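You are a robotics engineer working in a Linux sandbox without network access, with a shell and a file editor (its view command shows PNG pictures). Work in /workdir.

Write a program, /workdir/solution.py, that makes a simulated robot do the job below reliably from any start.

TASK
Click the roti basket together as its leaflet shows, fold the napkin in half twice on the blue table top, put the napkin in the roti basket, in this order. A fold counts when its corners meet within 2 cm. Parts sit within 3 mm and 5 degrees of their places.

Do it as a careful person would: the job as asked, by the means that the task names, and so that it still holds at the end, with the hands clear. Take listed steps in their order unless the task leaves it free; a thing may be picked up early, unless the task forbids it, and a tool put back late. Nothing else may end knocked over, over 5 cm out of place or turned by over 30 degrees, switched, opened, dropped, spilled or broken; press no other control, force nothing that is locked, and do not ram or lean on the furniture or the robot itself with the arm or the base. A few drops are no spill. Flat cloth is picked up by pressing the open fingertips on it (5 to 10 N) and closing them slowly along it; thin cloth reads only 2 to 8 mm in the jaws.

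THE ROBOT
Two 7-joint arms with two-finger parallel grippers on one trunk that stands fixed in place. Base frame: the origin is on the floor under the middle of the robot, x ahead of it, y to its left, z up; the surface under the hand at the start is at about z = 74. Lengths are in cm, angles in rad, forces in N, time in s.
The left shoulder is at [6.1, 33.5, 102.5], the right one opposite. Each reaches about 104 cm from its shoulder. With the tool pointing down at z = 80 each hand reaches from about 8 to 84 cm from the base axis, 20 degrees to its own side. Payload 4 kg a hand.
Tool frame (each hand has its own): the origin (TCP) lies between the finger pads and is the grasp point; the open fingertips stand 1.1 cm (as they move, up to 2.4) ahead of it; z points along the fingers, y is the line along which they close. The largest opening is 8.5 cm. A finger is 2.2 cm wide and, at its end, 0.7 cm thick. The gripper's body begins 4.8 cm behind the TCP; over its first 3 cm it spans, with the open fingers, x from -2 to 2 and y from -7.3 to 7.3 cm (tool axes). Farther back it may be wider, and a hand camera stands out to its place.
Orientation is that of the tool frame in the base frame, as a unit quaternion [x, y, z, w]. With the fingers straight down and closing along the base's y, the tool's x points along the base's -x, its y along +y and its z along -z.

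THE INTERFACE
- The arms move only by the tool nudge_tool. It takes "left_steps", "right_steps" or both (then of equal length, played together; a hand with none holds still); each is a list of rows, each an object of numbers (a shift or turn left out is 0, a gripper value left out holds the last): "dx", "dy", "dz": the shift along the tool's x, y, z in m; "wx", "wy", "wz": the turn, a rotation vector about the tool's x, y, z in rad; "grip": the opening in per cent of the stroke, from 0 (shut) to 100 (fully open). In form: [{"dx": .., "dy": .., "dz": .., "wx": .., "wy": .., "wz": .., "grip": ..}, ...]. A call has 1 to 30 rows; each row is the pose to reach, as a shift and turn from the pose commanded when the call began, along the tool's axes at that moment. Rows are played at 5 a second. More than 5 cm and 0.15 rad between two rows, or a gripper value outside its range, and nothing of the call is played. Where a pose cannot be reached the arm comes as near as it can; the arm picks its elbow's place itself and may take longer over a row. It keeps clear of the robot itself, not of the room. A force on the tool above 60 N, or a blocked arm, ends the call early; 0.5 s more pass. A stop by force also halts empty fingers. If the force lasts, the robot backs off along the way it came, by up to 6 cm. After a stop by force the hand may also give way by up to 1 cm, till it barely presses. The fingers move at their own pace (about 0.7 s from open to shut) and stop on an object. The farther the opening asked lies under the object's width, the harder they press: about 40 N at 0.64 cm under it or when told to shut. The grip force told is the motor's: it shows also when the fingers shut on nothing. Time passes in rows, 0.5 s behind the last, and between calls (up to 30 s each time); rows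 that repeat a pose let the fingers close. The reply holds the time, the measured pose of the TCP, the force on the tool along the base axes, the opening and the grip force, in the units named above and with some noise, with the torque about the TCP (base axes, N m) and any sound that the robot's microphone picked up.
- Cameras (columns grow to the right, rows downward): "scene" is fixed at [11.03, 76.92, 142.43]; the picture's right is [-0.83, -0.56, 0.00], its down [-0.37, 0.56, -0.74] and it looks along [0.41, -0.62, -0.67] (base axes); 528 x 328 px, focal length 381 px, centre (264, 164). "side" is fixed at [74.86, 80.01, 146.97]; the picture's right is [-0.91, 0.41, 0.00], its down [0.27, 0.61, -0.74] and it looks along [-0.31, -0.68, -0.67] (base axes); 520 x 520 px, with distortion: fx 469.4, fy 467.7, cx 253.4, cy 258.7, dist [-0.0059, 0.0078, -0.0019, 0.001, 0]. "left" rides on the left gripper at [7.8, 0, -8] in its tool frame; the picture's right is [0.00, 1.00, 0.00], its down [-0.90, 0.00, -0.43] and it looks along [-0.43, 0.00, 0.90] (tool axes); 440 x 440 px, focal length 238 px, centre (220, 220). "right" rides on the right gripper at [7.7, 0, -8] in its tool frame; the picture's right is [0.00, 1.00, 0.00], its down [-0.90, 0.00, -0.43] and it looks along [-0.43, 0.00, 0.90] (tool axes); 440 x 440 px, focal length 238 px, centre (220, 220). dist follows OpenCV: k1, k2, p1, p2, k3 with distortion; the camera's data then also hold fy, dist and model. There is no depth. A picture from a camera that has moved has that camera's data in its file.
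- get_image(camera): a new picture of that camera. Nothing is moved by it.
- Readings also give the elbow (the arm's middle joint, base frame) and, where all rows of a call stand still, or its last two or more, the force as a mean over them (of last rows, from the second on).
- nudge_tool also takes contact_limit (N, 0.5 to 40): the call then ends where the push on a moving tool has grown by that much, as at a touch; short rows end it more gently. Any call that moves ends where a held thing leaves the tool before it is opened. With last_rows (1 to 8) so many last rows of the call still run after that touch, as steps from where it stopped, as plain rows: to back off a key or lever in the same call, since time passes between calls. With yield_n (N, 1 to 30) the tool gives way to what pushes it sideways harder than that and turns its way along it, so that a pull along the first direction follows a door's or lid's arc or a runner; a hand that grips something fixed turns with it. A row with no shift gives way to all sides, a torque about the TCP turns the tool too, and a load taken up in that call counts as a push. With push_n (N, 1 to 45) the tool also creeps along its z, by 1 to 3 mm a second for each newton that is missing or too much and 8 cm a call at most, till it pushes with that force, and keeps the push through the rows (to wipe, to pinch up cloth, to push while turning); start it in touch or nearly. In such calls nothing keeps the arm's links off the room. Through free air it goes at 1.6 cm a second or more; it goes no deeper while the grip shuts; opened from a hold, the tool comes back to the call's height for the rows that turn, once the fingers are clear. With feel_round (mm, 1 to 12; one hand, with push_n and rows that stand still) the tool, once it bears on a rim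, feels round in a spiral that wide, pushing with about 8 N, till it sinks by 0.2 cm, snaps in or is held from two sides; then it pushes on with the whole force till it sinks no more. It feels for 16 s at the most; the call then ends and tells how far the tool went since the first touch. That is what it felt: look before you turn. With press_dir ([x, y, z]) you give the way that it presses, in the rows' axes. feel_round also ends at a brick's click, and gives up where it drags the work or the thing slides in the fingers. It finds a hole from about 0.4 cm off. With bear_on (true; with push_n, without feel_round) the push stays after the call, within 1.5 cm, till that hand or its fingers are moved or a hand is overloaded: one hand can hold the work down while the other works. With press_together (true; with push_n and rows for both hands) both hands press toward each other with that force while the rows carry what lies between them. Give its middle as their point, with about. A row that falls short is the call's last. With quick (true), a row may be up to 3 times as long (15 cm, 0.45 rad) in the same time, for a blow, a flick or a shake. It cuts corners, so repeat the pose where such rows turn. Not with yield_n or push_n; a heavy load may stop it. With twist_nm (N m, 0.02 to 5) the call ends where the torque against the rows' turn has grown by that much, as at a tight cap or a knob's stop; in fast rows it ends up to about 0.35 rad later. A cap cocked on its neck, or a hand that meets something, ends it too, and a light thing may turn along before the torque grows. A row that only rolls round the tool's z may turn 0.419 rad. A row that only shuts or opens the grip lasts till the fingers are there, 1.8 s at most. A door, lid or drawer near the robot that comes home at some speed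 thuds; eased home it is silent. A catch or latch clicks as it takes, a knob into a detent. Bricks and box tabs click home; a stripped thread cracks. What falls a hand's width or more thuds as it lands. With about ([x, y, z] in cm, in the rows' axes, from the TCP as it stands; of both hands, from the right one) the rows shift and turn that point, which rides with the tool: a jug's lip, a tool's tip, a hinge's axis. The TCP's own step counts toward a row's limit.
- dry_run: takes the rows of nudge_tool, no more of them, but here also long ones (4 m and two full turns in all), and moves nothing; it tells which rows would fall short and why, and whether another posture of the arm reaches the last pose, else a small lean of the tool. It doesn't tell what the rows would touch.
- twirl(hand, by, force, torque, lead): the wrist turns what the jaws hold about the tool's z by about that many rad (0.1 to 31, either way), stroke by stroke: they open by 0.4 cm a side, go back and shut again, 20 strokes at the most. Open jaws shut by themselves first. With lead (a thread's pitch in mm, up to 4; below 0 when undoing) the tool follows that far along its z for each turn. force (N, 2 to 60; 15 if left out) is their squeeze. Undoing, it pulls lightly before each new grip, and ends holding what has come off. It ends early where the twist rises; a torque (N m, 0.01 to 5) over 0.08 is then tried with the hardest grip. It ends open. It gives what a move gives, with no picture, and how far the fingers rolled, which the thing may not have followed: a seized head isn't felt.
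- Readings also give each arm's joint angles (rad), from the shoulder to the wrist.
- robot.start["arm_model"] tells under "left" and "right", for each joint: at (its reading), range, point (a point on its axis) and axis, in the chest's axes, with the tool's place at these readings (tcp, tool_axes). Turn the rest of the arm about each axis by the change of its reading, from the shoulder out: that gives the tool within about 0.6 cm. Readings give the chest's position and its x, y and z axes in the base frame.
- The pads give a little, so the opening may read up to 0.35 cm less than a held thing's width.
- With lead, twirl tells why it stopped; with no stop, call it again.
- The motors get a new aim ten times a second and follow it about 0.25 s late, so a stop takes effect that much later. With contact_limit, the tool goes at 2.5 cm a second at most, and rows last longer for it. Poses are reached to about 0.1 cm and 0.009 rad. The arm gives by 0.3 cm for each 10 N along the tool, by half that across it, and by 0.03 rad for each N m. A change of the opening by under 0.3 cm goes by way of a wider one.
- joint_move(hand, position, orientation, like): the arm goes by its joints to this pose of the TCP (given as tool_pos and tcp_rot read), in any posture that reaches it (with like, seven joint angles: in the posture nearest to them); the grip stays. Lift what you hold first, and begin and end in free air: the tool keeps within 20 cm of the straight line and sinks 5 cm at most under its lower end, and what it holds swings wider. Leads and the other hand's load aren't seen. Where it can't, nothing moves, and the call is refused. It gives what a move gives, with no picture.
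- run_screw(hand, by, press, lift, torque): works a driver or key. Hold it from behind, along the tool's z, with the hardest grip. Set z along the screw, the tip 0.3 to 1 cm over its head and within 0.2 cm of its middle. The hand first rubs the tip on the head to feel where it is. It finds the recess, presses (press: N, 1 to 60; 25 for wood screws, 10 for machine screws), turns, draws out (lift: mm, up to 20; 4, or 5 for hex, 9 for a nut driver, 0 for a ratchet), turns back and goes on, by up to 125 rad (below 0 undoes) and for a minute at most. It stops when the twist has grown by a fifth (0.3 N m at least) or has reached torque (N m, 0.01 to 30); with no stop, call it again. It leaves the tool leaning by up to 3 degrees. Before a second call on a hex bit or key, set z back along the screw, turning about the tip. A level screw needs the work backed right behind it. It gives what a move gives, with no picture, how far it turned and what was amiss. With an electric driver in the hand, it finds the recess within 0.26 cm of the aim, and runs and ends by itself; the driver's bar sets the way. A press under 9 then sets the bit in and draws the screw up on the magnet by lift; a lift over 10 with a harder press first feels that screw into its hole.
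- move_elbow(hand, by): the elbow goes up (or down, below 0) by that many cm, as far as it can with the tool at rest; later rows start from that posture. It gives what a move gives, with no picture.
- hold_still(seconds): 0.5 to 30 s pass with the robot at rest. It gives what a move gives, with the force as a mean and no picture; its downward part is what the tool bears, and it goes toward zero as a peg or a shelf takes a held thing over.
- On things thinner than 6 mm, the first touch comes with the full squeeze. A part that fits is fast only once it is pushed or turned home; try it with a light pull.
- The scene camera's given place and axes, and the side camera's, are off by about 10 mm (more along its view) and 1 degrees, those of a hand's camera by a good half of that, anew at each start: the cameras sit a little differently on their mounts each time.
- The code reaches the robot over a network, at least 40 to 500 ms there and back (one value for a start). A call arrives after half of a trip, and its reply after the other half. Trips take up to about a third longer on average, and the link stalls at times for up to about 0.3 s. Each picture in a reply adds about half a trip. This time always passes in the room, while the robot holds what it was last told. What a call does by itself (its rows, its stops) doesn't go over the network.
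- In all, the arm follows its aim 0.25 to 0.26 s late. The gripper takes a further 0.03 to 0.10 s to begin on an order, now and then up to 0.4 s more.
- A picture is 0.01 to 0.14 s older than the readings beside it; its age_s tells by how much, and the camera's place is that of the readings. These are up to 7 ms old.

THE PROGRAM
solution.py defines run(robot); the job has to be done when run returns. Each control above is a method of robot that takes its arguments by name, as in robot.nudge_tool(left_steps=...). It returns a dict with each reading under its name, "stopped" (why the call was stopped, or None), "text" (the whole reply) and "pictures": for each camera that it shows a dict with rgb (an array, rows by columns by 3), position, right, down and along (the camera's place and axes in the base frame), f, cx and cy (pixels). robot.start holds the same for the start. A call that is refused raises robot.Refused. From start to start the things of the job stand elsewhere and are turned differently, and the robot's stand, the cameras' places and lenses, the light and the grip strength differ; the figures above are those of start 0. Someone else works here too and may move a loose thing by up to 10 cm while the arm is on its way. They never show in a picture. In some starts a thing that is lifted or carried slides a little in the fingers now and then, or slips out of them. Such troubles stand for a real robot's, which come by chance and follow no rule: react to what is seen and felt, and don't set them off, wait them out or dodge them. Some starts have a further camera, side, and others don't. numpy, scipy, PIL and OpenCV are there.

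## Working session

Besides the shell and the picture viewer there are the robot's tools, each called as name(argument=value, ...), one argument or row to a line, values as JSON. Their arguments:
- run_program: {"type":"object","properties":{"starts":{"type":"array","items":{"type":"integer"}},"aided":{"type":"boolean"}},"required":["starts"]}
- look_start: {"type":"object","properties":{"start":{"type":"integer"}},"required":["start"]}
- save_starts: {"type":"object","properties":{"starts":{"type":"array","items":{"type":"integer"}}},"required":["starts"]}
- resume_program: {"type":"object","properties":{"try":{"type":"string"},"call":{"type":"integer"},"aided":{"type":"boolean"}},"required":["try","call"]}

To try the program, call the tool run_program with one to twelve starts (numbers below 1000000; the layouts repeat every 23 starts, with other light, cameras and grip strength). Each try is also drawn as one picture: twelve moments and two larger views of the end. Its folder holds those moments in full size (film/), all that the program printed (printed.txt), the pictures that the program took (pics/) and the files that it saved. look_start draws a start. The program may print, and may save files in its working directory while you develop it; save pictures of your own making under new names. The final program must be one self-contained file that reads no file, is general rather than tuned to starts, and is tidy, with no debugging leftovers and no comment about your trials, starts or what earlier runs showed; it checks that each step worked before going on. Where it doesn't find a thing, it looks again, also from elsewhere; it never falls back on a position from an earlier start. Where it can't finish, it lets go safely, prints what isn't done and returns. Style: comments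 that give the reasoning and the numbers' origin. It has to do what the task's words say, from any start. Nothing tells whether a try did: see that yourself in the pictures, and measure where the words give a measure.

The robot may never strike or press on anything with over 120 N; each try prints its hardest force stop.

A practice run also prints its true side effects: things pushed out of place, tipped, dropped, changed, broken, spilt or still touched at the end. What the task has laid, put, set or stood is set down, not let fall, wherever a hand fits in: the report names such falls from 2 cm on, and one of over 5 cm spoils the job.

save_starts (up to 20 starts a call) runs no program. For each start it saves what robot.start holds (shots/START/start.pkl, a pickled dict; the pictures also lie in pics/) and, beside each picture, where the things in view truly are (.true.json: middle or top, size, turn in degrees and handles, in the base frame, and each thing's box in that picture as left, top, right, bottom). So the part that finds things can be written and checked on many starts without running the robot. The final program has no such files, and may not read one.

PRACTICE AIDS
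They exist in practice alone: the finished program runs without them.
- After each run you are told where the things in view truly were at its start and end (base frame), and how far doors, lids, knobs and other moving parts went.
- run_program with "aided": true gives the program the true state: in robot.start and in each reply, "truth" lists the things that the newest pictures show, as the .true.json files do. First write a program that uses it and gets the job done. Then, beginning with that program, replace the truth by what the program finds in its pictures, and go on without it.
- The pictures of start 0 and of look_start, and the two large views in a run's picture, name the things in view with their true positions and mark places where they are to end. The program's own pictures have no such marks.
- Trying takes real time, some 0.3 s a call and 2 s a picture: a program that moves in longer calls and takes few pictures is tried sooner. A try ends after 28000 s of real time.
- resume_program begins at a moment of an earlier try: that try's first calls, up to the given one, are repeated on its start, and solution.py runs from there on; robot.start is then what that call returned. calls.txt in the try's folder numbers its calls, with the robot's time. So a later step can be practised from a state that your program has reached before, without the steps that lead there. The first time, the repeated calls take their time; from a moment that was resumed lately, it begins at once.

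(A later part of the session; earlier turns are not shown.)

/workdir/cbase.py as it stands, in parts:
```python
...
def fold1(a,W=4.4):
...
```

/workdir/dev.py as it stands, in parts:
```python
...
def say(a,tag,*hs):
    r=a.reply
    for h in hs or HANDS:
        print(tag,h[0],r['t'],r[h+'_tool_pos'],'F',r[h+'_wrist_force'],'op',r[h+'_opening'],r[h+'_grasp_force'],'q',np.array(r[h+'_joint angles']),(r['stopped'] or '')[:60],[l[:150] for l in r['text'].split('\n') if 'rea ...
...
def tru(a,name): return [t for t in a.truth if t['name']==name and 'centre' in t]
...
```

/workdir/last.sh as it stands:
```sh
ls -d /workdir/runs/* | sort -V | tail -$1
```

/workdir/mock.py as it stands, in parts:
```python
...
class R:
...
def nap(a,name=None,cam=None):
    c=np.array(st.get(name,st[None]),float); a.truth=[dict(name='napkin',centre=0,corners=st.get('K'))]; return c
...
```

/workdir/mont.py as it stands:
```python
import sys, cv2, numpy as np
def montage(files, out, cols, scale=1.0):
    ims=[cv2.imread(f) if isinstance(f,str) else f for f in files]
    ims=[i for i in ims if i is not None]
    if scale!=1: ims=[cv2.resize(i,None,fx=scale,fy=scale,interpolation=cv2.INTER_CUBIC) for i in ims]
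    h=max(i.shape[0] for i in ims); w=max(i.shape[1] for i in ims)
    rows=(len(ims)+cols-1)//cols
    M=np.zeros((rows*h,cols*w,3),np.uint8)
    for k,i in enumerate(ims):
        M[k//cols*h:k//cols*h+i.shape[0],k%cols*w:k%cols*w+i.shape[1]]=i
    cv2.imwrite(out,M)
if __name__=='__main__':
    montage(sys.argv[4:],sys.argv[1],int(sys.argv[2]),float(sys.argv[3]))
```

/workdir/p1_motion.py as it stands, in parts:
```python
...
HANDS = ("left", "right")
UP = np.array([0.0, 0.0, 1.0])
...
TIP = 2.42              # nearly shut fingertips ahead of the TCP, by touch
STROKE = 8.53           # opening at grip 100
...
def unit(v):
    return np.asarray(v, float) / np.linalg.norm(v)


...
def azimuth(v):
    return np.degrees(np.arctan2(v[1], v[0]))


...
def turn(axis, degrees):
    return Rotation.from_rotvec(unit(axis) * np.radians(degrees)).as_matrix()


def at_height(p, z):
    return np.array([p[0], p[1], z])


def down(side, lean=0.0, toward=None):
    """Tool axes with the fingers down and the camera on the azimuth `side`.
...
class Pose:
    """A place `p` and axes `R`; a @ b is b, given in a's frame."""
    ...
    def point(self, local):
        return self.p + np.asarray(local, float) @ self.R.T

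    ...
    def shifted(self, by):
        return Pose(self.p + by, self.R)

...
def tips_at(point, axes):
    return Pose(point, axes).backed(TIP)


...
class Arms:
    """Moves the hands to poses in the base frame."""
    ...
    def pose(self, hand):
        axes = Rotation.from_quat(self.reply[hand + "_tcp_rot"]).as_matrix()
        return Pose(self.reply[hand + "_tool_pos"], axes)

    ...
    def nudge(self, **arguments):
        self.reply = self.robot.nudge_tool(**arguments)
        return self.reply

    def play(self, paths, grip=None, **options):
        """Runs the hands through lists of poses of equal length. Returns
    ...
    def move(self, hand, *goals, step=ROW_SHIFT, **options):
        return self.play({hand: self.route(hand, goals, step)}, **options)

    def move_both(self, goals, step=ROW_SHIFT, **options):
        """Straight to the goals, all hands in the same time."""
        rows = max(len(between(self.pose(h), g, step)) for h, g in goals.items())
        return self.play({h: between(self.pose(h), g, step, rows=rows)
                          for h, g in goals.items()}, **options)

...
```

run_program(
  starts=[5,28,51,74,97,120,143,166,189,212,235,258],
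  aided=true,
)

```text
start 5: the program ran to its end; ended at 207 s after 100 calls; force stops 0; side effects: none; picture: runs/021_start5/film.png
truly, at the start (base frame, cm): roti basket middle [50.5, -26.1, 76.2], turned -97.0 degrees; steam grid middle [44.1, 32.6, 74.8], turned -93.0 degrees; steam grid middle [46.0, 51.4, 74.8], turned 115.0 degrees; basket handle middle [63.0, 43.8, 77.2], turned -90.0 degrees; rim trim middle [33.7, -25.5, 74.6], turned -94.0 degrees; basket handle middle [63.0, 36.8, 77.2], turned -90.0 degrees; rim trim middle [73.1, -18.4, 74.6], turned 63.0 degrees; napkin middle [52.6, 7.2, 74.0], its own corners [[36.2, 22.2, 74.1], [37.6, -8.0, 74.1], [68.0, -7.3, 74.2], [66.6, 23.0, 74.1]], 100% lying open; blue table top top [65.0, 3.3, 74.0], turned -90.0 degrees; roti basket top [50.5, -26.1, 75.2], turned -97.0 degrees; roti basket leaflet middle [83.1, 13.9, 87.3], turned -92.0 degrees
truly, at the end (base frame, cm): roti basket middle [50.5, -26.2, 76.2], turned -97.0 degrees; steam grid middle [44.1, 32.6, 74.8], turned -93.0 degrees; steam grid middle [46.0, 51.4, 74.8], turned 115.0 degrees; basket handle middle [63.0, 43.8, 77.2], turned -90.0 degrees; rim trim middle [33.7, -25.5, 74.6], turned -94.0 degrees; basket handle middle [63.0, 36.8, 77.2], turned -90.0 degrees; rim trim middle [73.1, -18.4, 74.6], turned 63.0 degrees; napkin middle [50.6, 7.8, 74.8], its own corners [[56.7, 18.4, 74.1], [58.1, -3.4, 74.2], [57.9, -4.5, 75.2], [55.1, 20.2, 75.6]], 43% lying open; blue table top top [65.0, 3.3, 74.0], turned -90.0 degrees; roti basket top [50.5, -26.2, 75.2], turned -97.0 degrees; roti basket leaflet middle [83.1, 13.9, 87.3], turned -92.0 degrees

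start 28: the program ran to its end; ended at 206 s after 100 calls; force stops 0; side effects: none; picture: runs/021_start28/film.png
truly, at the start (base frame, cm): roti basket middle [50.5, -26.1, 76.2], turned -97.0 degrees; steam grid middle [44.1, 32.6, 74.8], turned -93.0 degrees; steam grid middle [46.0, 51.4, 74.8], turned 115.0 degrees; basket handle middle [63.0, 43.8, 77.2], turned -90.0 degrees; rim trim middle [33.7, -25.5, 74.6], turned -94.0 degrees; basket handle middle [63.0, 36.8, 77.2], turned -90.0 degrees; rim trim middle [73.1, -18.4, 74.6], turned 63.0 degrees; napkin middle [52.6, 7.2, 74.0], its own corners [[36.2, 22.2, 74.1], [37.6, -8.0, 74.1], [68.0, -7.3, 74.2], [66.6, 23.0, 74.1]], 100% lying open; blue table top top [65.0, 3.3, 74.0], turned -90.0 degrees; roti basket top [50.5, -26.1, 75.2], turned -97.0 degrees
truly, at the end (base frame, cm): roti basket middle [50.5, -26.1, 76.2], turned -97.0 degrees; steam grid middle [44.1, 32.6, 74.8], turned -93.0 degrees; steam grid middle [46.0, 51.4, 74.8], turned 115.0 degrees; basket handle middle [63.0, 43.8, 77.2], turned -90.0 degrees; rim trim middle [33.7, -25.5, 74.6], turned -94.0 degrees; basket handle middle [63.0, 36.8, 77.2], turned -90.0 degrees; rim trim middle [73.1, -18.4, 74.6], turned 63.0 degrees; napkin middle [49.1, 3.8, 74.4], its own corners [[51.6, 19.6, 74.1], [55.3, -5.7, 74.1], [57.6, -6.4, 74.1], [56.9, 15.7, 74.7]], 52% lying open; blue table top top [65.0, 3.3, 74.0], turned -90.0 degrees; roti basket top [50.5, -26.1, 75.2], turned -97.0 degrees; roti basket leaflet middle [83.1, 13.9, 87.3], turned -92.0 degrees

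start 51: the program ran to its end; ended at 197 s after 100 calls; force stops 0; side effects: none; picture: runs/021_start51/film.png
truly, at the start (base frame, cm): roti basket middle [50.4, -26.1, 76.2], turned -97.0 degrees; steam grid middle [44.1, 32.6, 74.8], turned -93.0 degrees; steam grid middle [46.0, 51.3, 74.8], turned 115.0 degrees; basket handle middle [63.0, 43.7, 77.2], turned -90.0 degrees; rim trim middle [33.7, -25.5, 74.6], turned -94.0 degrees; basket handle middle [63.0, 36.8, 77.2], turned -90.0 degrees; rim trim middle [73.1, -18.4, 74.6], turned 63.0 degrees; napkin middle [52.6, 7.2, 74.0], its own corners [[36.3, 22.2, 74.1], [37.6, -8.1, 74.1], [68.0, -7.3, 74.2], [66.6, 22.9, 74.1]], 100% lying open; blue table top top [65.0, 3.3, 74.0], turned -90.0 degrees; roti basket top [50.4, -26.1, 75.2], turned -97.0 degrees; roti basket leaflet middle [83.1, 13.9, 87.3], turned -92.0 degrees
truly, at the end (base frame, cm): roti basket middle [50.6, -28.7, 76.2], turned -99.0 degrees; steam grid middle [44.1, 32.6, 74.8], turned -93.0 degrees; steam grid middle [46.0, 51.3, 74.8], turned 115.0 degrees; basket handle middle [63.0, 43.7, 77.2], turned -90.0 degrees; rim trim middle [33.7, -25.5, 74.6], turned -94.0 degrees; basket handle middle [63.0, 36.8, 77.2], turned -90.0 degrees; rim trim middle [73.1, -18.4, 74.6], turned 63.0 degrees; napkin middle [50.0, 4.9, 74.6], its own corners [[55.6, 17.5, 74.1], [55.3, -7.2, 74.1], [57.5, -7.9, 74.1], [56.6, 18.0, 74.4]], 47% lying open; blue table top top [65.0, 3.3, 74.0], turned -90.0 degrees; roti basket top [50.6, -28.7, 75.2], turned -99.0 degrees; roti basket leaflet middle [83.1, 13.9, 87.3], turned -92.0 degrees

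start 74: the program ran to its end; ended at 210 s after 100 calls; force stops 0; side effects: none; picture: runs/021_start74/film.png
truly, at the start (base frame, cm): roti basket middle [50.5, -26.1, 76.2], turned -97.0 degrees; steam grid middle [44.1, 32.6, 74.8], turned -93.0 degrees; steam grid middle [46.0, 51.4, 74.8], turned 115.0 degrees; basket handle middle [63.0, 43.8, 77.2], turned -90.0 degrees; rim trim middle [33.7, -25.5, 74.6], turned -94.0 degrees; basket handle middle [63.0, 36.8, 77.2], turned -90.0 degrees; rim trim middle [73.1, -18.4, 74.6], turned 63.0 degrees; napkin middle [52.6, 7.2, 74.0], its own corners [[36.2, 22.2, 74.1], [37.6, -8.0, 74.1], [68.0, -7.3, 74.2], [66.6, 23.0, 74.1]], 100% lying open; blue table top top [65.0, 3.3, 74.0], turned -90.0 degrees; roti basket top [50.5, -26.1, 75.2], turned -97.0 degrees; roti basket leaflet middle [83.1, 13.9, 87.3], turned -92.0 degrees
truly, at the end (base frame, cm): roti basket middle [50.5, -26.1, 76.2], turned -97.0 degrees; steam grid middle [44.1, 32.6, 74.8], turned -93.0 degrees; steam grid middle [46.0, 51.4, 74.8], turned 115.0 degrees; basket handle middle [63.0, 43.8, 77.2], turned -90.0 degrees; rim trim middle [33.7, -25.5, 74.6], turned -94.0 degrees; basket handle middle [63.0, 36.8, 77.2], turned -90.0 degrees; rim trim middle [73.1, -18.4, 74.6], turned 63.0 degrees; napkin middle [50.3, 7.4, 74.9], its own corners [[54.8, 16.0, 74.9], [57.8, -2.3, 74.8], [56.4, -3.2, 74.1], [54.4, 19.2, 74.1]], 39% lying open; blue table top top [65.0, 3.3, 74.0], turned -90.0 degrees; roti basket top [50.5, -26.1, 75.2], turned -97.0 degrees; roti basket leaflet middle [83.1, 13.9, 87.3], turned -92.0 degrees

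start 97: the program ran to its end; ended at 213 s after 100 calls; force stops 0; side effects: none; picture: runs/021_start97/film.png
truly, at the start (base frame, cm): roti basket middle [50.5, -26.1, 76.2], turned -97.0 degrees; steam grid middle [44.1, 32.6, 74.8], turned -93.0 degrees; steam grid middle [46.0, 51.4, 74.8], turned 115.0 degrees; basket handle middle [63.0, 43.8, 77.2], turned -90.0 degrees; rim trim middle [33.7, -25.5, 74.6], turned -94.0 degrees; basket handle middle [63.0, 36.8, 77.2], turned -90.0 degrees; rim trim middle [73.1, -18.4, 74.6], turned 63.0 degrees; napkin middle [52.6, 7.2, 74.0], its own corners [[36.2, 22.2, 74.1], [37.6, -8.0, 74.1], [68.0, -7.3, 74.2], [66.6, 23.0, 74.1]], 100% lying open; blue table top top [65.0, 3.3, 74.0], turned -90.0 degrees; roti basket top [50.5, -26.1, 75.2], turned -97.0 degrees; roti basket leaflet middle [83.1, 13.9, 87.3], turned -92.0 degrees
truly, at the end (base frame, cm): roti basket middle [50.1, -28.8, 76.2], turned -101.0 degrees; steam grid middle [44.1, 32.6, 74.8], turned -93.0 degrees; steam grid middle [46.0, 51.4, 74.8], turned 115.0 degrees; basket handle middle [63.0, 43.8, 77.2], turned -90.0 degrees; rim trim middle [33.7, -25.5, 74.6], turned -94.0 degrees; basket handle middle [63.0, 36.8, 77.2], turned -90.0 degrees; rim trim middle [73.1, -18.4, 74.6], turned 63.0 degrees; napkin middle [49.9, 0.2, 74.7], its own corners [[55.1, 13.4, 74.6], [55.2, -11.4, 74.1], [55.9, -11.8, 75.1], [55.9, 7.9, 74.1]], 43% lying open; blue table top top [65.0, 3.3, 74.0], turned -90.0 degrees; roti basket top [50.1, -28.8, 75.2], turned -101.0 degrees; roti basket leaflet middle [83.1, 13.9, 87.3], turned -92.0 degrees

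start 120: the program ran to its end; ended at 243 s after 100 calls; force stops 0; side effects: none; picture: runs/021_start120/film.png
truly, at the start (base frame, cm): roti basket middle [50.5, -26.1, 76.2], turned -97.0 degrees; steam grid middle [44.1, 32.6, 74.8], turned -93.0 degrees; steam grid middle [46.0, 51.4, 74.8], turned 115.0 degrees; basket handle middle [63.0, 43.8, 77.2], turned -90.0 degrees; rim trim middle [33.7, -25.5, 74.6], turned -94.0 degrees; basket handle middle [63.0, 36.8, 77.2], turned -90.0 degrees; rim trim middle [73.1, -18.4, 74.6], turned 63.0 degrees; napkin middle [52.6, 7.2, 74.0], its own corners [[36.2, 22.2, 74.1], [37.6, -8.0, 74.1], [68.0, -7.3, 74.2], [66.6, 23.0, 74.1]], 100% lying open; blue table top top [65.0, 3.3, 74.0], turned -90.0 degrees; roti basket top [50.5, -26.1, 75.2], turned -97.0 degrees; roti basket leaflet middle [83.1, 13.9, 87.3], turned -92.0 degrees
truly, at the end (base frame, cm): roti basket middle [46.4, -29.8, 76.2], turned -96.0 degrees; steam grid middle [44.1, 32.6, 74.8], turned -93.0 degrees; steam grid middle [46.0, 51.4, 74.8], turned 115.0 degrees; basket handle middle [63.0, 43.8, 77.2], turned -90.0 degrees; rim trim middle [33.7, -25.5, 74.6], turned -94.0 degrees; basket handle middle [63.0, 36.8, 77.2], turned -90.0 degrees; rim trim middle [73.1, -18.4, 74.6], turned 63.0 degrees; napkin middle [50.0, 9.0, 74.7], its own corners [[54.1, 21.9, 74.3], [54.9, -0.4, 74.1], [57.6, -1.4, 74.1], [53.5, 21.0, 74.1]], 42% lying open; blue table top top [65.0, 3.3, 74.0], turned -90.0 degrees; roti basket top [46.4, -29.8, 75.2], turned -96.0 degrees; roti basket leaflet middle [83.1, 13.9, 87.3], turned -92.0 degrees

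start 143: the program ran to its end; ended at 218 s after 100 calls; force stops 0; side effects: none; picture: runs/021_start143/film.png
truly, at the start (base frame, cm): roti basket middle [50.5, -26.1, 76.2], turned -97.0 degrees; steam grid middle [44.1, 32.6, 74.8], turned -93.0 degrees; steam grid middle [46.0, 51.4, 74.8], turned 115.0 degrees; basket handle middle [63.0, 43.8, 77.2], turned -90.0 degrees; rim trim middle [33.7, -25.5, 74.6], turned -94.0 degrees; basket handle middle [63.0, 36.8, 77.2], turned -90.0 degrees; rim trim middle [73.1, -18.4, 74.6], turned 63.0 degrees; napkin middle [52.6, 7.2, 74.0], its own corners [[36.2, 22.2, 74.1], [37.6, -8.0, 74.1], [68.0, -7.3, 74.2], [66.6, 23.0, 74.1]], 100% lying open; blue table top top [65.0, 3.3, 74.0], turned -90.0 degrees; roti basket top [50.5, -26.1, 75.2], turned -97.0 degrees; roti basket leaflet middle [83.1, 13.9, 87.3], turned -92.0 degrees
truly, at the end (base frame, cm): roti basket middle [50.4, -26.7, 76.2], turned -98.0 degrees; steam grid middle [44.1, 32.6, 74.8], turned -93.0 degrees; steam grid middle [46.0, 51.4, 74.8], turned 115.0 degrees; basket handle middle [63.0, 43.8, 77.2], turned -90.0 degrees; rim trim middle [33.7, -25.5, 74.6], turned -94.0 degrees; basket handle middle [63.0, 36.8, 77.2], turned -90.0 degrees; rim trim middle [73.1, -18.4, 74.6], turned 63.0 degrees; napkin middle [49.5, 2.2, 74.8], its own corners [[55.4, 11.7, 74.3], [54.4, -7.5, 74.1], [56.9, -6.6, 75.0], [54.1, 10.4, 74.1]], 40% lying open; blue table top top [65.0, 3.3, 74.0], turned -90.0 degrees; roti basket top [50.4, -26.7, 75.2], turned -98.0 degrees; roti basket leaflet middle [83.1, 13.9, 87.3], turned -92.0 degrees

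start 166: the program ran to its end; ended at 240 s after 100 calls; force stops 0; side effects: none; picture: runs/021_start166/film.png
truly, at the start (base frame, cm): roti basket middle [50.4, -26.1, 76.2], turned -97.0 degrees; steam grid middle [44.1, 32.6, 74.8], turned -93.0 degrees; steam grid middle [46.0, 51.3, 74.8], turned 115.0 degrees; basket handle middle [63.0, 43.7, 77.2], turned -90.0 degrees; rim trim middle [33.7, -25.5, 74.6], turned -94.0 degrees; basket handle middle [63.0, 36.8, 77.2], turned -90.0 degrees; rim trim middle [73.1, -18.4, 74.6], turned 63.0 degrees; napkin middle [52.6, 7.2, 74.0], its own corners [[36.3, 22.2, 74.1], [37.6, -8.1, 74.1], [68.0, -7.3, 74.2], [66.6, 22.9, 74.1]], 100% lying open; blue table top top [65.0, 3.3, 74.0], turned -90.0 degrees; roti basket top [50.4, -26.1, 75.2], turned -97.0 degrees; roti basket leaflet middle [83.1, 13.9, 87.3], turned -92.0 degrees
truly, at the end (base frame, cm): roti basket middle [50.4, -26.1, 76.2], turned -97.0 degrees; steam grid middle [44.1, 32.6, 74.8], turned -93.0 degrees; steam grid middle [46.0, 51.3, 74.8], turned 115.0 degrees; basket handle middle [63.0, 43.7, 77.2], turned -90.0 degrees; rim trim middle [33.7, -25.5, 74.6], turned -94.0 degrees; basket handle middle [63.0, 36.8, 77.2], turned -90.0 degrees; rim trim middle [73.1, -18.4, 74.6], turned 63.0 degrees; napkin middle [50.6, 7.2, 74.7], its own corners [[52.8, 18.9, 74.1], [57.2, -1.9, 74.5], [59.2, -2.9, 75.1], [55.9, 20.3, 74.1]], 43% lying open; blue table top top [65.0, 3.3, 74.0], turned -90.0 degrees; roti basket top [50.4, -26.1, 75.2], turned -97.0 degrees; roti basket leaflet middle [83.1, 13.9, 87.3], turned -92.0 degrees

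start 189: the program ran to its end; ended at 234 s after 100 calls; force stops 0; side effects: none; picture: runs/021_start189/film.png
truly, at the start (base frame, cm): roti basket middle [50.4, -26.1, 76.2], turned -97.0 degrees; steam grid middle [44.1, 32.6, 74.8], turned -93.0 degrees; steam grid middle [46.0, 51.3, 74.8], turned 115.0 degrees; basket handle middle [63.0, 43.7, 77.2], turned -90.0 degrees; rim trim middle [33.7, -25.5, 74.6], turned -94.0 degrees; basket handle middle [63.0, 36.8, 77.2], turned -90.0 degrees; rim trim middle [73.1, -18.4, 74.6], turned 63.0 degrees; napkin middle [52.6, 7.2, 74.0], its own corners [[36.3, 22.2, 74.1], [37.6, -8.1, 74.1], [68.0, -7.3, 74.2], [66.6, 22.9, 74.1]], 100% lying open; blue table top top [65.0, 3.3, 74.0], turned -90.0 degrees; roti basket top [50.4, -26.1, 75.2], turned -97.0 degrees
truly, at the end (base frame, cm): roti basket middle [50.4, -26.1, 76.2], turned -97.0 degrees; steam grid middle [44.0, 33.3, 74.8], turned -90.0 degrees; steam grid middle [46.0, 51.3, 74.8], turned 115.0 degrees; basket handle middle [63.0, 43.7, 77.2], turned -90.0 degrees; rim trim middle [33.7, -25.5, 74.6], turned -94.0 degrees; basket handle middle [63.0, 36.8, 77.2], turned -90.0 degrees; rim trim middle [73.1, -18.4, 74.6], turned 63.0 degrees; napkin middle [48.1, 8.0, 74.4], its own corners [[46.3, 24.5, 74.1], [57.4, 0.0, 74.1], [58.1, -1.7, 74.1], [54.6, 22.5, 74.6]], 55% lying open; blue table top top [65.0, 3.3, 74.0], turned -90.0 degrees; roti basket top [50.4, -26.1, 75.2], turned -97.0 degrees; roti basket leaflet middle [83.1, 13.9, 87.3], turned -92.0 degrees

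start 212: the program ran to its end; ended at 236 s after 100 calls; force stops 0; side effects: none; picture: runs/021_start212/film.png
truly, at the start (base frame, cm): roti basket middle [50.5, -26.1, 76.2], turned -97.0 degrees; steam grid middle [44.1, 32.6, 74.8], turned -93.0 degrees; steam grid middle [46.0, 51.4, 74.8], turned 115.0 degrees; basket handle middle [63.0, 43.8, 77.2], turned -90.0 degrees; rim trim middle [33.7, -25.5, 74.6], turned -94.0 degrees; basket handle middle [63.0, 36.8, 77.2], turned -90.0 degrees; rim trim middle [73.1, -18.4, 74.6], turned 63.0 degrees; napkin middle [52.6, 7.2, 74.0], its own corners [[36.2, 22.2, 74.1], [37.6, -8.0, 74.1], [68.0, -7.3, 74.2], [66.6, 23.0, 74.1]], 100% lying open; blue table top top [65.0, 3.3, 74.0], turned -90.0 degrees; roti basket top [50.5, -26.1, 75.2], turned -97.0 degrees; roti basket leaflet middle [83.1, 13.9, 87.3], turned -92.0 degrees
truly, at the end (base frame, cm): roti basket middle [50.1, -29.2, 76.2], turned -102.0 degrees; steam grid middle [44.1, 32.6, 74.8], turned -93.0 degrees; steam grid middle [46.0, 51.4, 74.8], turned 115.0 degrees; basket handle middle [63.0, 43.8, 77.2], turned -90.0 degrees; rim trim middle [33.7, -25.5, 74.6], turned -94.0 degrees; basket handle middle [63.0, 36.8, 77.2], turned -90.0 degrees; rim trim middle [73.1, -18.4, 74.6], turned 63.0 degrees; napkin middle [50.7, 1.6, 74.8], its own corners [[58.1, 11.0, 74.1], [56.8, -8.4, 74.1], [58.4, -9.2, 74.2], [54.4, 11.3, 74.9]], 42% lying open; blue table top top [65.0, 3.3, 74.0], turned -90.0 degrees; roti basket leaflet middle [83.1, 13.9, 87.3], turned -92.0 degrees

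start 235: the program ran to its end; ended at 203 s after 100 calls; force stops 0; side effects: none; picture: runs/021_start235/film.png
truly, at the start (base frame, cm): roti basket middle [50.5, -26.1, 76.2], turned -97.0 degrees; steam grid middle [44.1, 32.6, 74.8], turned -93.0 degrees; steam grid middle [46.0, 51.4, 74.8], turned 115.0 degrees; basket handle middle [63.0, 43.8, 77.2], turned -90.0 degrees; rim trim middle [33.7, -25.5, 74.6], turned -94.0 degrees; basket handle middle [63.0, 36.8, 77.2], turned -90.0 degrees; rim trim middle [73.1, -18.4, 74.6], turned 63.0 degrees; napkin middle [52.6, 7.2, 74.0], its own corners [[36.2, 22.2, 74.1], [37.6, -8.0, 74.1], [68.0, -7.3, 74.2], [66.6, 23.0, 74.1]], 100% lying open; blue table top top [65.0, 3.3, 74.0], turned -90.0 degrees; roti basket top [50.5, -26.1, 75.2], turned -97.0 degrees
truly, at the end (base frame, cm): roti basket middle [50.5, -26.1, 76.2], turned -97.0 degrees; steam grid middle [44.1, 32.6, 74.8], turned -93.0 degrees; steam grid middle [46.0, 51.4, 74.8], turned 115.0 degrees; basket handle middle [63.0, 43.8, 77.2], turned -90.0 degrees; rim trim middle [33.7, -25.5, 74.6], turned -94.0 degrees; basket handle middle [63.0, 36.8, 77.2], turned -90.0 degrees; rim trim middle [73.1, -18.4, 74.6], turned 63.0 degrees; napkin middle [49.8, 9.0, 74.6], its own corners [[54.7, 21.5, 74.1], [58.8, -0.7, 74.5], [57.9, 1.3, 74.7], [55.2, 20.6, 74.1]], 45% lying open; blue table top top [65.0, 3.3, 74.0], turned -90.0 degrees; roti basket top [50.5, -26.1, 75.2], turned -97.0 degrees; roti basket leaflet middle [83.1, 13.9, 87.3], turned -92.0 degrees

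start 258: the program ran to its end; ended at 203 s after 100 calls; force stops 0; side effects: none; picture: runs/021_start258/film.png
truly, at the start (base frame, cm): roti basket middle [50.5, -26.1, 76.2], turned -97.0 degrees; steam grid middle [44.1, 32.6, 74.8], turned -93.0 degrees; steam grid middle [46.0, 51.4, 74.8], turned 115.0 degrees; basket handle middle [63.0, 43.8, 77.2], turned -90.0 degrees; rim trim middle [33.7, -25.5, 74.6], turned -94.0 degrees; basket handle middle [63.0, 36.8, 77.2], turned -90.0 degrees; rim trim middle [73.1, -18.4, 74.6], turned 63.0 degrees; napkin middle [52.6, 7.2, 74.0], its own corners [[36.2, 22.2, 74.1], [37.6, -8.0, 74.1], [68.0, -7.3, 74.2], [66.6, 23.0, 74.1]], 100% lying open; blue table top top [65.0, 3.3, 74.0], turned -90.0 degrees; roti basket top [50.5, -26.1, 75.2], turned -97.0 degrees; roti basket leaflet middle [83.1, 13.9, 87.3], turned -92.0 degrees
truly, at the end (base frame, cm): roti basket middle [50.3, -27.7, 76.2], turned -99.0 degrees; steam grid middle [44.1, 32.6, 74.8], turned -93.0 degrees; steam grid middle [46.0, 51.4, 74.8], turned 115.0 degrees; basket handle middle [63.0, 43.8, 77.2], turned -90.0 degrees; rim trim middle [33.7, -25.5, 74.6], turned -94.0 degrees; basket handle middle [63.0, 36.8, 77.2], turned -90.0 degrees; rim trim middle [73.1, -18.4, 74.6], turned 63.0 degrees; napkin middle [50.9, 1.9, 74.7], its own corners [[57.1, 14.2, 74.2], [57.5, -7.7, 74.1], [57.9, -8.5, 74.3], [54.0, 12.9, 75.6]], 39% lying open; blue table top top [65.0, 3.3, 74.0], turned -90.0 degrees; roti basket top [50.3, -27.7, 75.2], turned -99.0 degrees; roti basket leaflet middle [83.1, 13.9, 87.3], turned -92.0 degrees
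```

```bash
cd /workdir && R=$(basename $(sh last.sh 1) | cut -c1-3); grep -l Trace runs/${R}_*/log.txt; cat runs/${R}_*/log.txt | grep ^RES | python -c "
import sys,collections
D=collections.defaultdict(list)
for l in sys.stdin:
    p=l.split(); D[int(p[1])].append(p[2:])
for i in sorted(D):
    r=[p for p in D[i] if float(p[5])<1.6]
    print(i,len(D[i]),len(r),' | '.join(f\"{'' if p[0]=='8' else 'F'}{p[4]} z{float(p[8]):.0f}/{float(p[9]):.0f} {p[5]}>{p[11]}\" for p in r))
"
```

```text
0 14 11 0.21 z0/5 1.1>4.7 | 0.16 z0/8 0.5>0.9 | 0.3 z0/5 1.4>1.8 | 0.26 z6/6 0.6>1.3 | 0.2 z0/7 1.0>1.1 | 0.32 z7/7 0.3>0.5 | 0.18 z0/7 0.6>1.1 | 0.79 z1/7 1.3>1.5 | 0.3 z7/7 0.8>0.2 | 0.46 z7/8 1.3>2.4 | 0.39 z7/6 0.5>0.3
1 14 8 0.32 z6/7 0.6>0.3 | 0.22 z0/8 1.5>3.3 | 0.18 z1/7 0.6>1.4 | 0.21 z0/7 1.0>1.2 | 0.32 z7/8 0.9>0.8 | 0.24 z7/8 1.2>0.7 | 0.21 z0/7 1.2>2.4 | 0.3 z7/7 0.4>1.0
2 14 7 0.34 z7/7 1.5>2.1 | 0.34 z7/8 1.5>2.0 | 0.42 z7/7 0.7>0.2 | 0.35 z8/8 0.9>1.2 | 0.42 z8/10 1.3>1.2 | 0.4 z7/7 0.8>0.5 | 1.0 z8/7 1.0>0.9
3 14 5 0.4 z6/8 1.2>1.4 | 0.2 z0/8 0.5>0.9 | 0.28 z9/8 0.5>0.6 | 0.26 z7/8 0.9>0.9 | 0.34 z4/4 0.6>0.7
4 14 11 F0.2 z0/6 0.5>1.0 | 0.84 z5/6 0.4>1.8 | F0.19 z6/6 1.4>0.9 | F0.34 z6/6 1.4>1.5 | 0.13 z1/7 0.5>1.1 | 0.88 z7/6 0.8>1.0 | F0.23 z2/8 0.9>1.2 | 0.84 z0/7 0.7>1.2 | 0.36 z6/6 1.4>2.1 | F0.83 z6/5 1.4>3.9 | 0.24 z7/7 0.6>0.8
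5 14 11 0.24 z1/1 0.5>0.7 | 0.03 z0/0 0.9>0.9 | 0.3 z7/6 1.3>3.0 | 3.04 z0/1 1.1>2.1 | 0.25 z0/6 0.5>3.1 | 0.86 z1/6 1.5>1.3 | 0.15 z0/1 0.5>0.4 | 0.94 z0/1 1.4>1.9 | 0.14 z0/7 1.1>3.5 | 0.9 z0/6 0.2>1.0 | 0.22 z0/5 0.3>6.7
6 14 8 0.34 z8/8 0.3>0.2 | 0.64 z6/7 0.6>0.8 | 0.33 z8/8 1.4>1.8 | 0.65 z7/8 1.2>1.5 | 0.43 z7/8 0.8>0.9 | 0.27 z8/8 0.7>1.9 | 0.23 z7/9 0.4>2.4 | 0.36 z6/7 1.0>1.0
7 14 7 0.87 z7/7 0.6>0.6 | 0.21 z0/1 1.2>1.0 | 0.45 z7/8 0.2>0.3 | 0.33 z8/8 1.2>1.6 | 1.0 z8/8 1.2>1.3 | 0.36 z7/8 0.5>0.8 | 0.38 z8/7 0.9>0.5
8 14 9 0.31 z7/7 0.5>0.6 | 0.68 z5/8 1.4>1.5 | 0.54 z0/7 1.3>1.8 | 0.19 z0/7 0.9>1.0 | 0.85 z8/7 0.6>0.9 | 0.26 z7/8 0.9>1.2 | 0.36 z0/6 1.3>1.2 | 0.35 z7/7 0.7>0.4 | 0.28 z0/8 1.3>1.9
9 14 9 0.26 z6/6 1.0>2.4 | 0.42 z7/8 0.9>1.5 | 0.47 z7/7 0.6>0.7 | 0.5 z6/6 1.5>1.8 | 0.33 z7/8 1.1>0.9 | 0.24 z7/8 1.2>2.2 | 0.4 z7/8 1.2>1.3 | 0.28 z0/1 0.5>1.9 | 0.91 z8/7 0.8>1.0
10 14 7 F0.35 z7/7 0.7>1.6 | 0.36 z5/8 0.9>1.2 | 0.47 z8/7 0.6>0.5 | 0.21 z1/7 1.3>2.2 | F0.21 z6/7 0.4>0.9 | 1.08 z0/7 1.0>3.8 | 0.26 z0/8 0.4>2.0
11 14 7 0.02 z0/0 0.4>0.5 | 0.33 z7/6 0.2>1.1 | 0.38 z1/2 0.8>0.4 | 0.38 z6/7 1.5>1.4 | 0.3 z7/7 0.9>0.8 | 0.0 z0/0 0.6>0.9 | 1.02 z7/7 1.0>1.4
```

```bash
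cd /workdir
F=""; for s in 51 143 166; do F="$F runs/021_start$s/p0.png runs/021_start$s/u0.png runs/021_start$s/d0.png"; done; python mont.py v/a.png 3 1 $F; grep -h "^RES" runs/021_start{51,143,166}/log.txt | awk '$5==0'
```

```text
RES 2 8 2 0 l 0.4 0.8 0.0 0.2 6.6 6.9 0.3 0.5 2.8
RES 8 8 2 0 r 0.36 1.3 0.1 0.0 0.1 6.5 6.7 1.2 0.6
RES 6 8 6 0 l 0.64 0.6 0.0 0.1 6.4 6.6 0.6 0.8 1.4
RES 0 8 6 0 r 0.16 0.5 0.0 1.1 0.1 7.6 8.2 0.9 0.9
RES 7 8 7 0 l 0.87 0.6 0.1 0.7 6.6 7.4 1.1 0.6 1.6
RES 1 8 7 0 r 0.18 0.6 0.0 0.9 0.7 7.3 7.3 1.4 2.2
```

View /workdir/v/a.png

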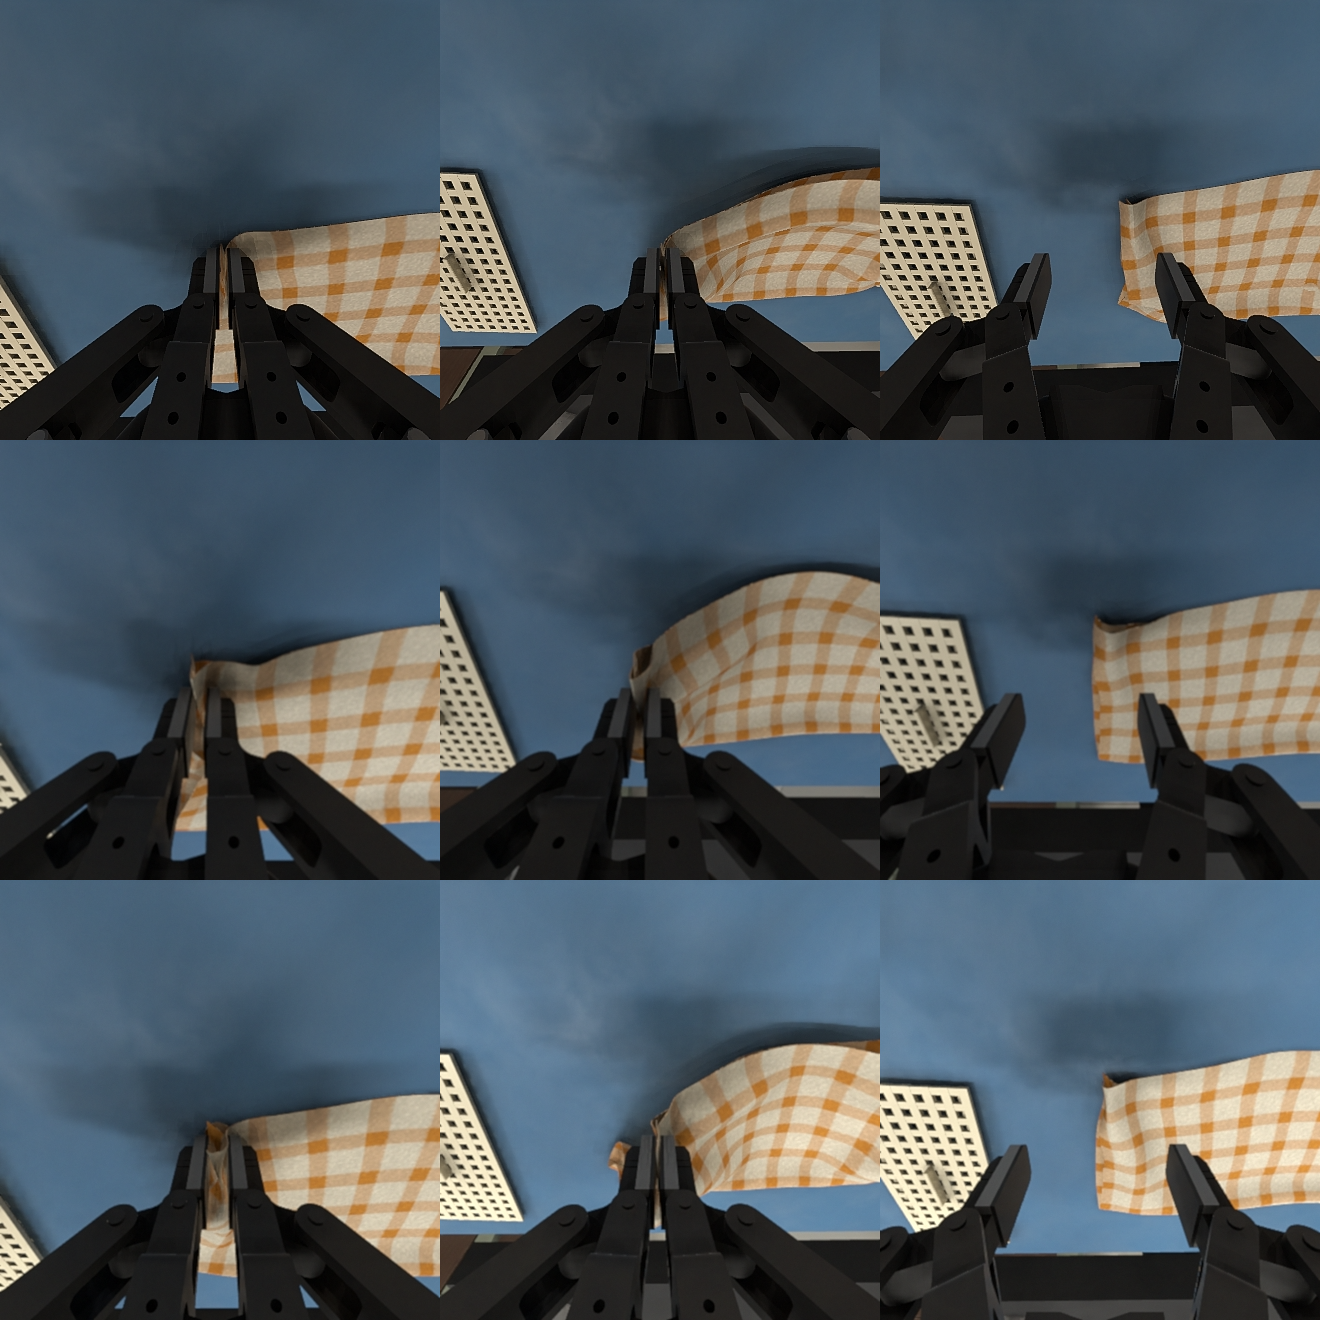

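```bash
cd /workdir && cat >> cbase.py <<'E'
def sweep(a,E,out,b,o=0.6,F=8,L=7):
    """E: edge points per hand (left is the far one); out: outward direction"""
    yaw=azimuth(np.cross([0,np.sign(out[1]),0]*np.abs(out[1])+[out[0]*np.sign(out[1]),0,0] if 0 else out*np.sign(out[1]),UP)); W=b+o
    S={h:tips_at(at_height(E[h],74.2)+out*(o-b)/2,down(yaw+(0 if h=='left' else 180),-L)) for h in E}
    a.move_both({h:S[h].shifted(5*UP) for h in S},grip=W)
    T={h:S[h].shifted(0.8*UP) for h in S}; a.move_both(T,step=2); a.move_both(T)
    a.nudge(**{h+'_steps':[{}]*7 for h in S},push_n=F)
    ws=list(np.linspace(W,0,int(W/0.34)+1))+[0]*4
    a.nudge(**{h+'_steps':[{'grip':100*w/STROKE,'dy':-(out@S[h].R[:,1])*(W-w2)/200} for w,w2 in zip([W]+ws[:-1],ws)] for h in S},push_n=F)
    say(a,'pinched',*S)
    return {h:tips_at(at_height(E[h],74.0)-out*b,S[h].R) for h in S}
def path(a,S,d,K,step=1.2,**kw):
    """K: knots (travel, height, tilt), the first is where it is"""
    at=lambda p,s,z,t=0:tips_at(p.point([0,0,TIP])+d*s+z*UP,turn(np.cross(UP,d),t)@p.R)
    K=[np.r_[k,0][:3] for k in K]
    K=[k0+f*(k1-k0) for k0,k1 in zip(K,K[1:]) for f in np.linspace(0,1,int(max(np.hypot(*(k1-k0)[:2])/step,abs(k1[2]-k0[2])/6))+2)[1:]]
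    if not a.play({h:[at(p,*k) for k in K] for h,p in S.items()},**kw): print('note fail',a.reply['text'][-90:].replace('\n',' '))
E
sed -i 's/\[41,4\]/[41,8]/' cbase.py
cat > c6.py <<'E'
def main(robot,k):
    a=Arms(robot); rel=k%4; st=k//4; print('variant',k,'rel',rel,'st',st)
    c=fold1(a)
    d=unit(at_height(c[0]+c[3]-c[1]-c[2],0)); v=np.cross(d,UP); yaw=azimuth(v); e=(c[1]+c[2])/2; L=np.linalg.norm(c[0]+c[3]-c[1]-c[2])/2
    a.move_both({h:a.pose(h).shifted(5*UP) for h in HANDS})
    a.move('left',Pose([54,22,88],down(0,-7))); a.move('right',Pose(e-12.5*v+12*UP,down(180,-7)))
    S=sweep(a,{'left':e-2.5*v,'right':e-12.6*v},-d,4.3); nap(a,'pin2','left')
    T=L-8.6; tilt=35*(rel==3); z=1.0+0.3*(rel==3)
    path(a,S,d,[(0,0.2),(2,4),(7,7.5),(T/2,8),(T-6,6,tilt/2),(T-1.5,2.5,tilt),(T,z,tilt)]); nap(a,'laid2','left')
    a.play({h:[a.pose(h)]*3 for h in S},grip=1.5)
    path(a,S,d,[[(T,z),(T+6,z),(T+7,5)],[(T,z),(T+3,3.5),(T+3,5)],[(T,z),(T+1,2.8),(T+3,2.8),(T+5.5,1),(T+7,1),(T+7,5)],[(T,z,tilt),(T+7,z,tilt),(T+7,5,0)]][rel],step=0.7)
    path(a,S,d,[(T+6,5),(T-2,9)],step=3,grip=0); c=nap(a,'f2a','left')
    for n in 'bc':
        z=(0.5,0.8,1.1)[st]
        path(a,S,d,[(T-2,9),(T-3,4)],step=2); path(a,S,d,[(T-3,4),(T-2,z+1),(T,z),(T+6,z),(T+7,5)],step=0.7)
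        path(a,S,d,[(T+6,5),(T-2,9)],step=3); c=nap(a,'f2'+n,'left')
    t=tru(a,'napkin')[0]; K=np.array(t['corners']); print('K',K.tolist())
    m=c.mean(0); nose=np.sort((K-m)@d)[:2].mean()
    b=(4.5,5.5)[k//2%2]; print('note b',b)
    S=sweep(a,{'left':m+d*nose-2.5*v,'right':m+d*nose-12.6*v},-d,b); nap(a,'pin3','left')
    path(a,S,-d,[(0,0.2),(3,7),(10,7),(15,1),(16,1)]); nap(a,'laid3drag','left')
    path(a,S,-d,[(16,1),(8,9),(2,14)]); nap(a,'hang3','left')
    path(a,S,-d,[(2,14),(4,10),(15,1),(16,1)]); nap(a,'laid3','left')
    a.play({h:[a.pose(h)]*3 for h in S},grip=2.1)
    path(a,S,-d,[(16,1),(19,3.5),(19,7),(8,10)]); nap(a,'f3','left')
E
cat p1_motion.py dev.py cbase.py c6.py > solution.py
python mock.py 5 3 "{None:[[54,23,74],[55,-7,74],[55,-7,74],[54,23,74]],'f2c':[[54,23,74]]*4,'K':[[40,8,74],[40,23,74],[55,23,74],[55,8,74]]}" 2>&1 | tail -25
```

```text
variant 3 rel 3 st 0
K [[40, 8, 74], [40, 23, 74], [55, 23, 74], [55, 8, 74]]
note b 5.5
(23, 'right') 1.86 [41.21 19.65 77.27] [  77.15  114.21 -122.17]
(24, 'right') 1.86 [41.21 19.65 77.27] [  77.15  114.21 -122.17]
(25, 'right') 2.92 [40.98 26.65 77.27] [  83.52  115.01 -120.06]
```

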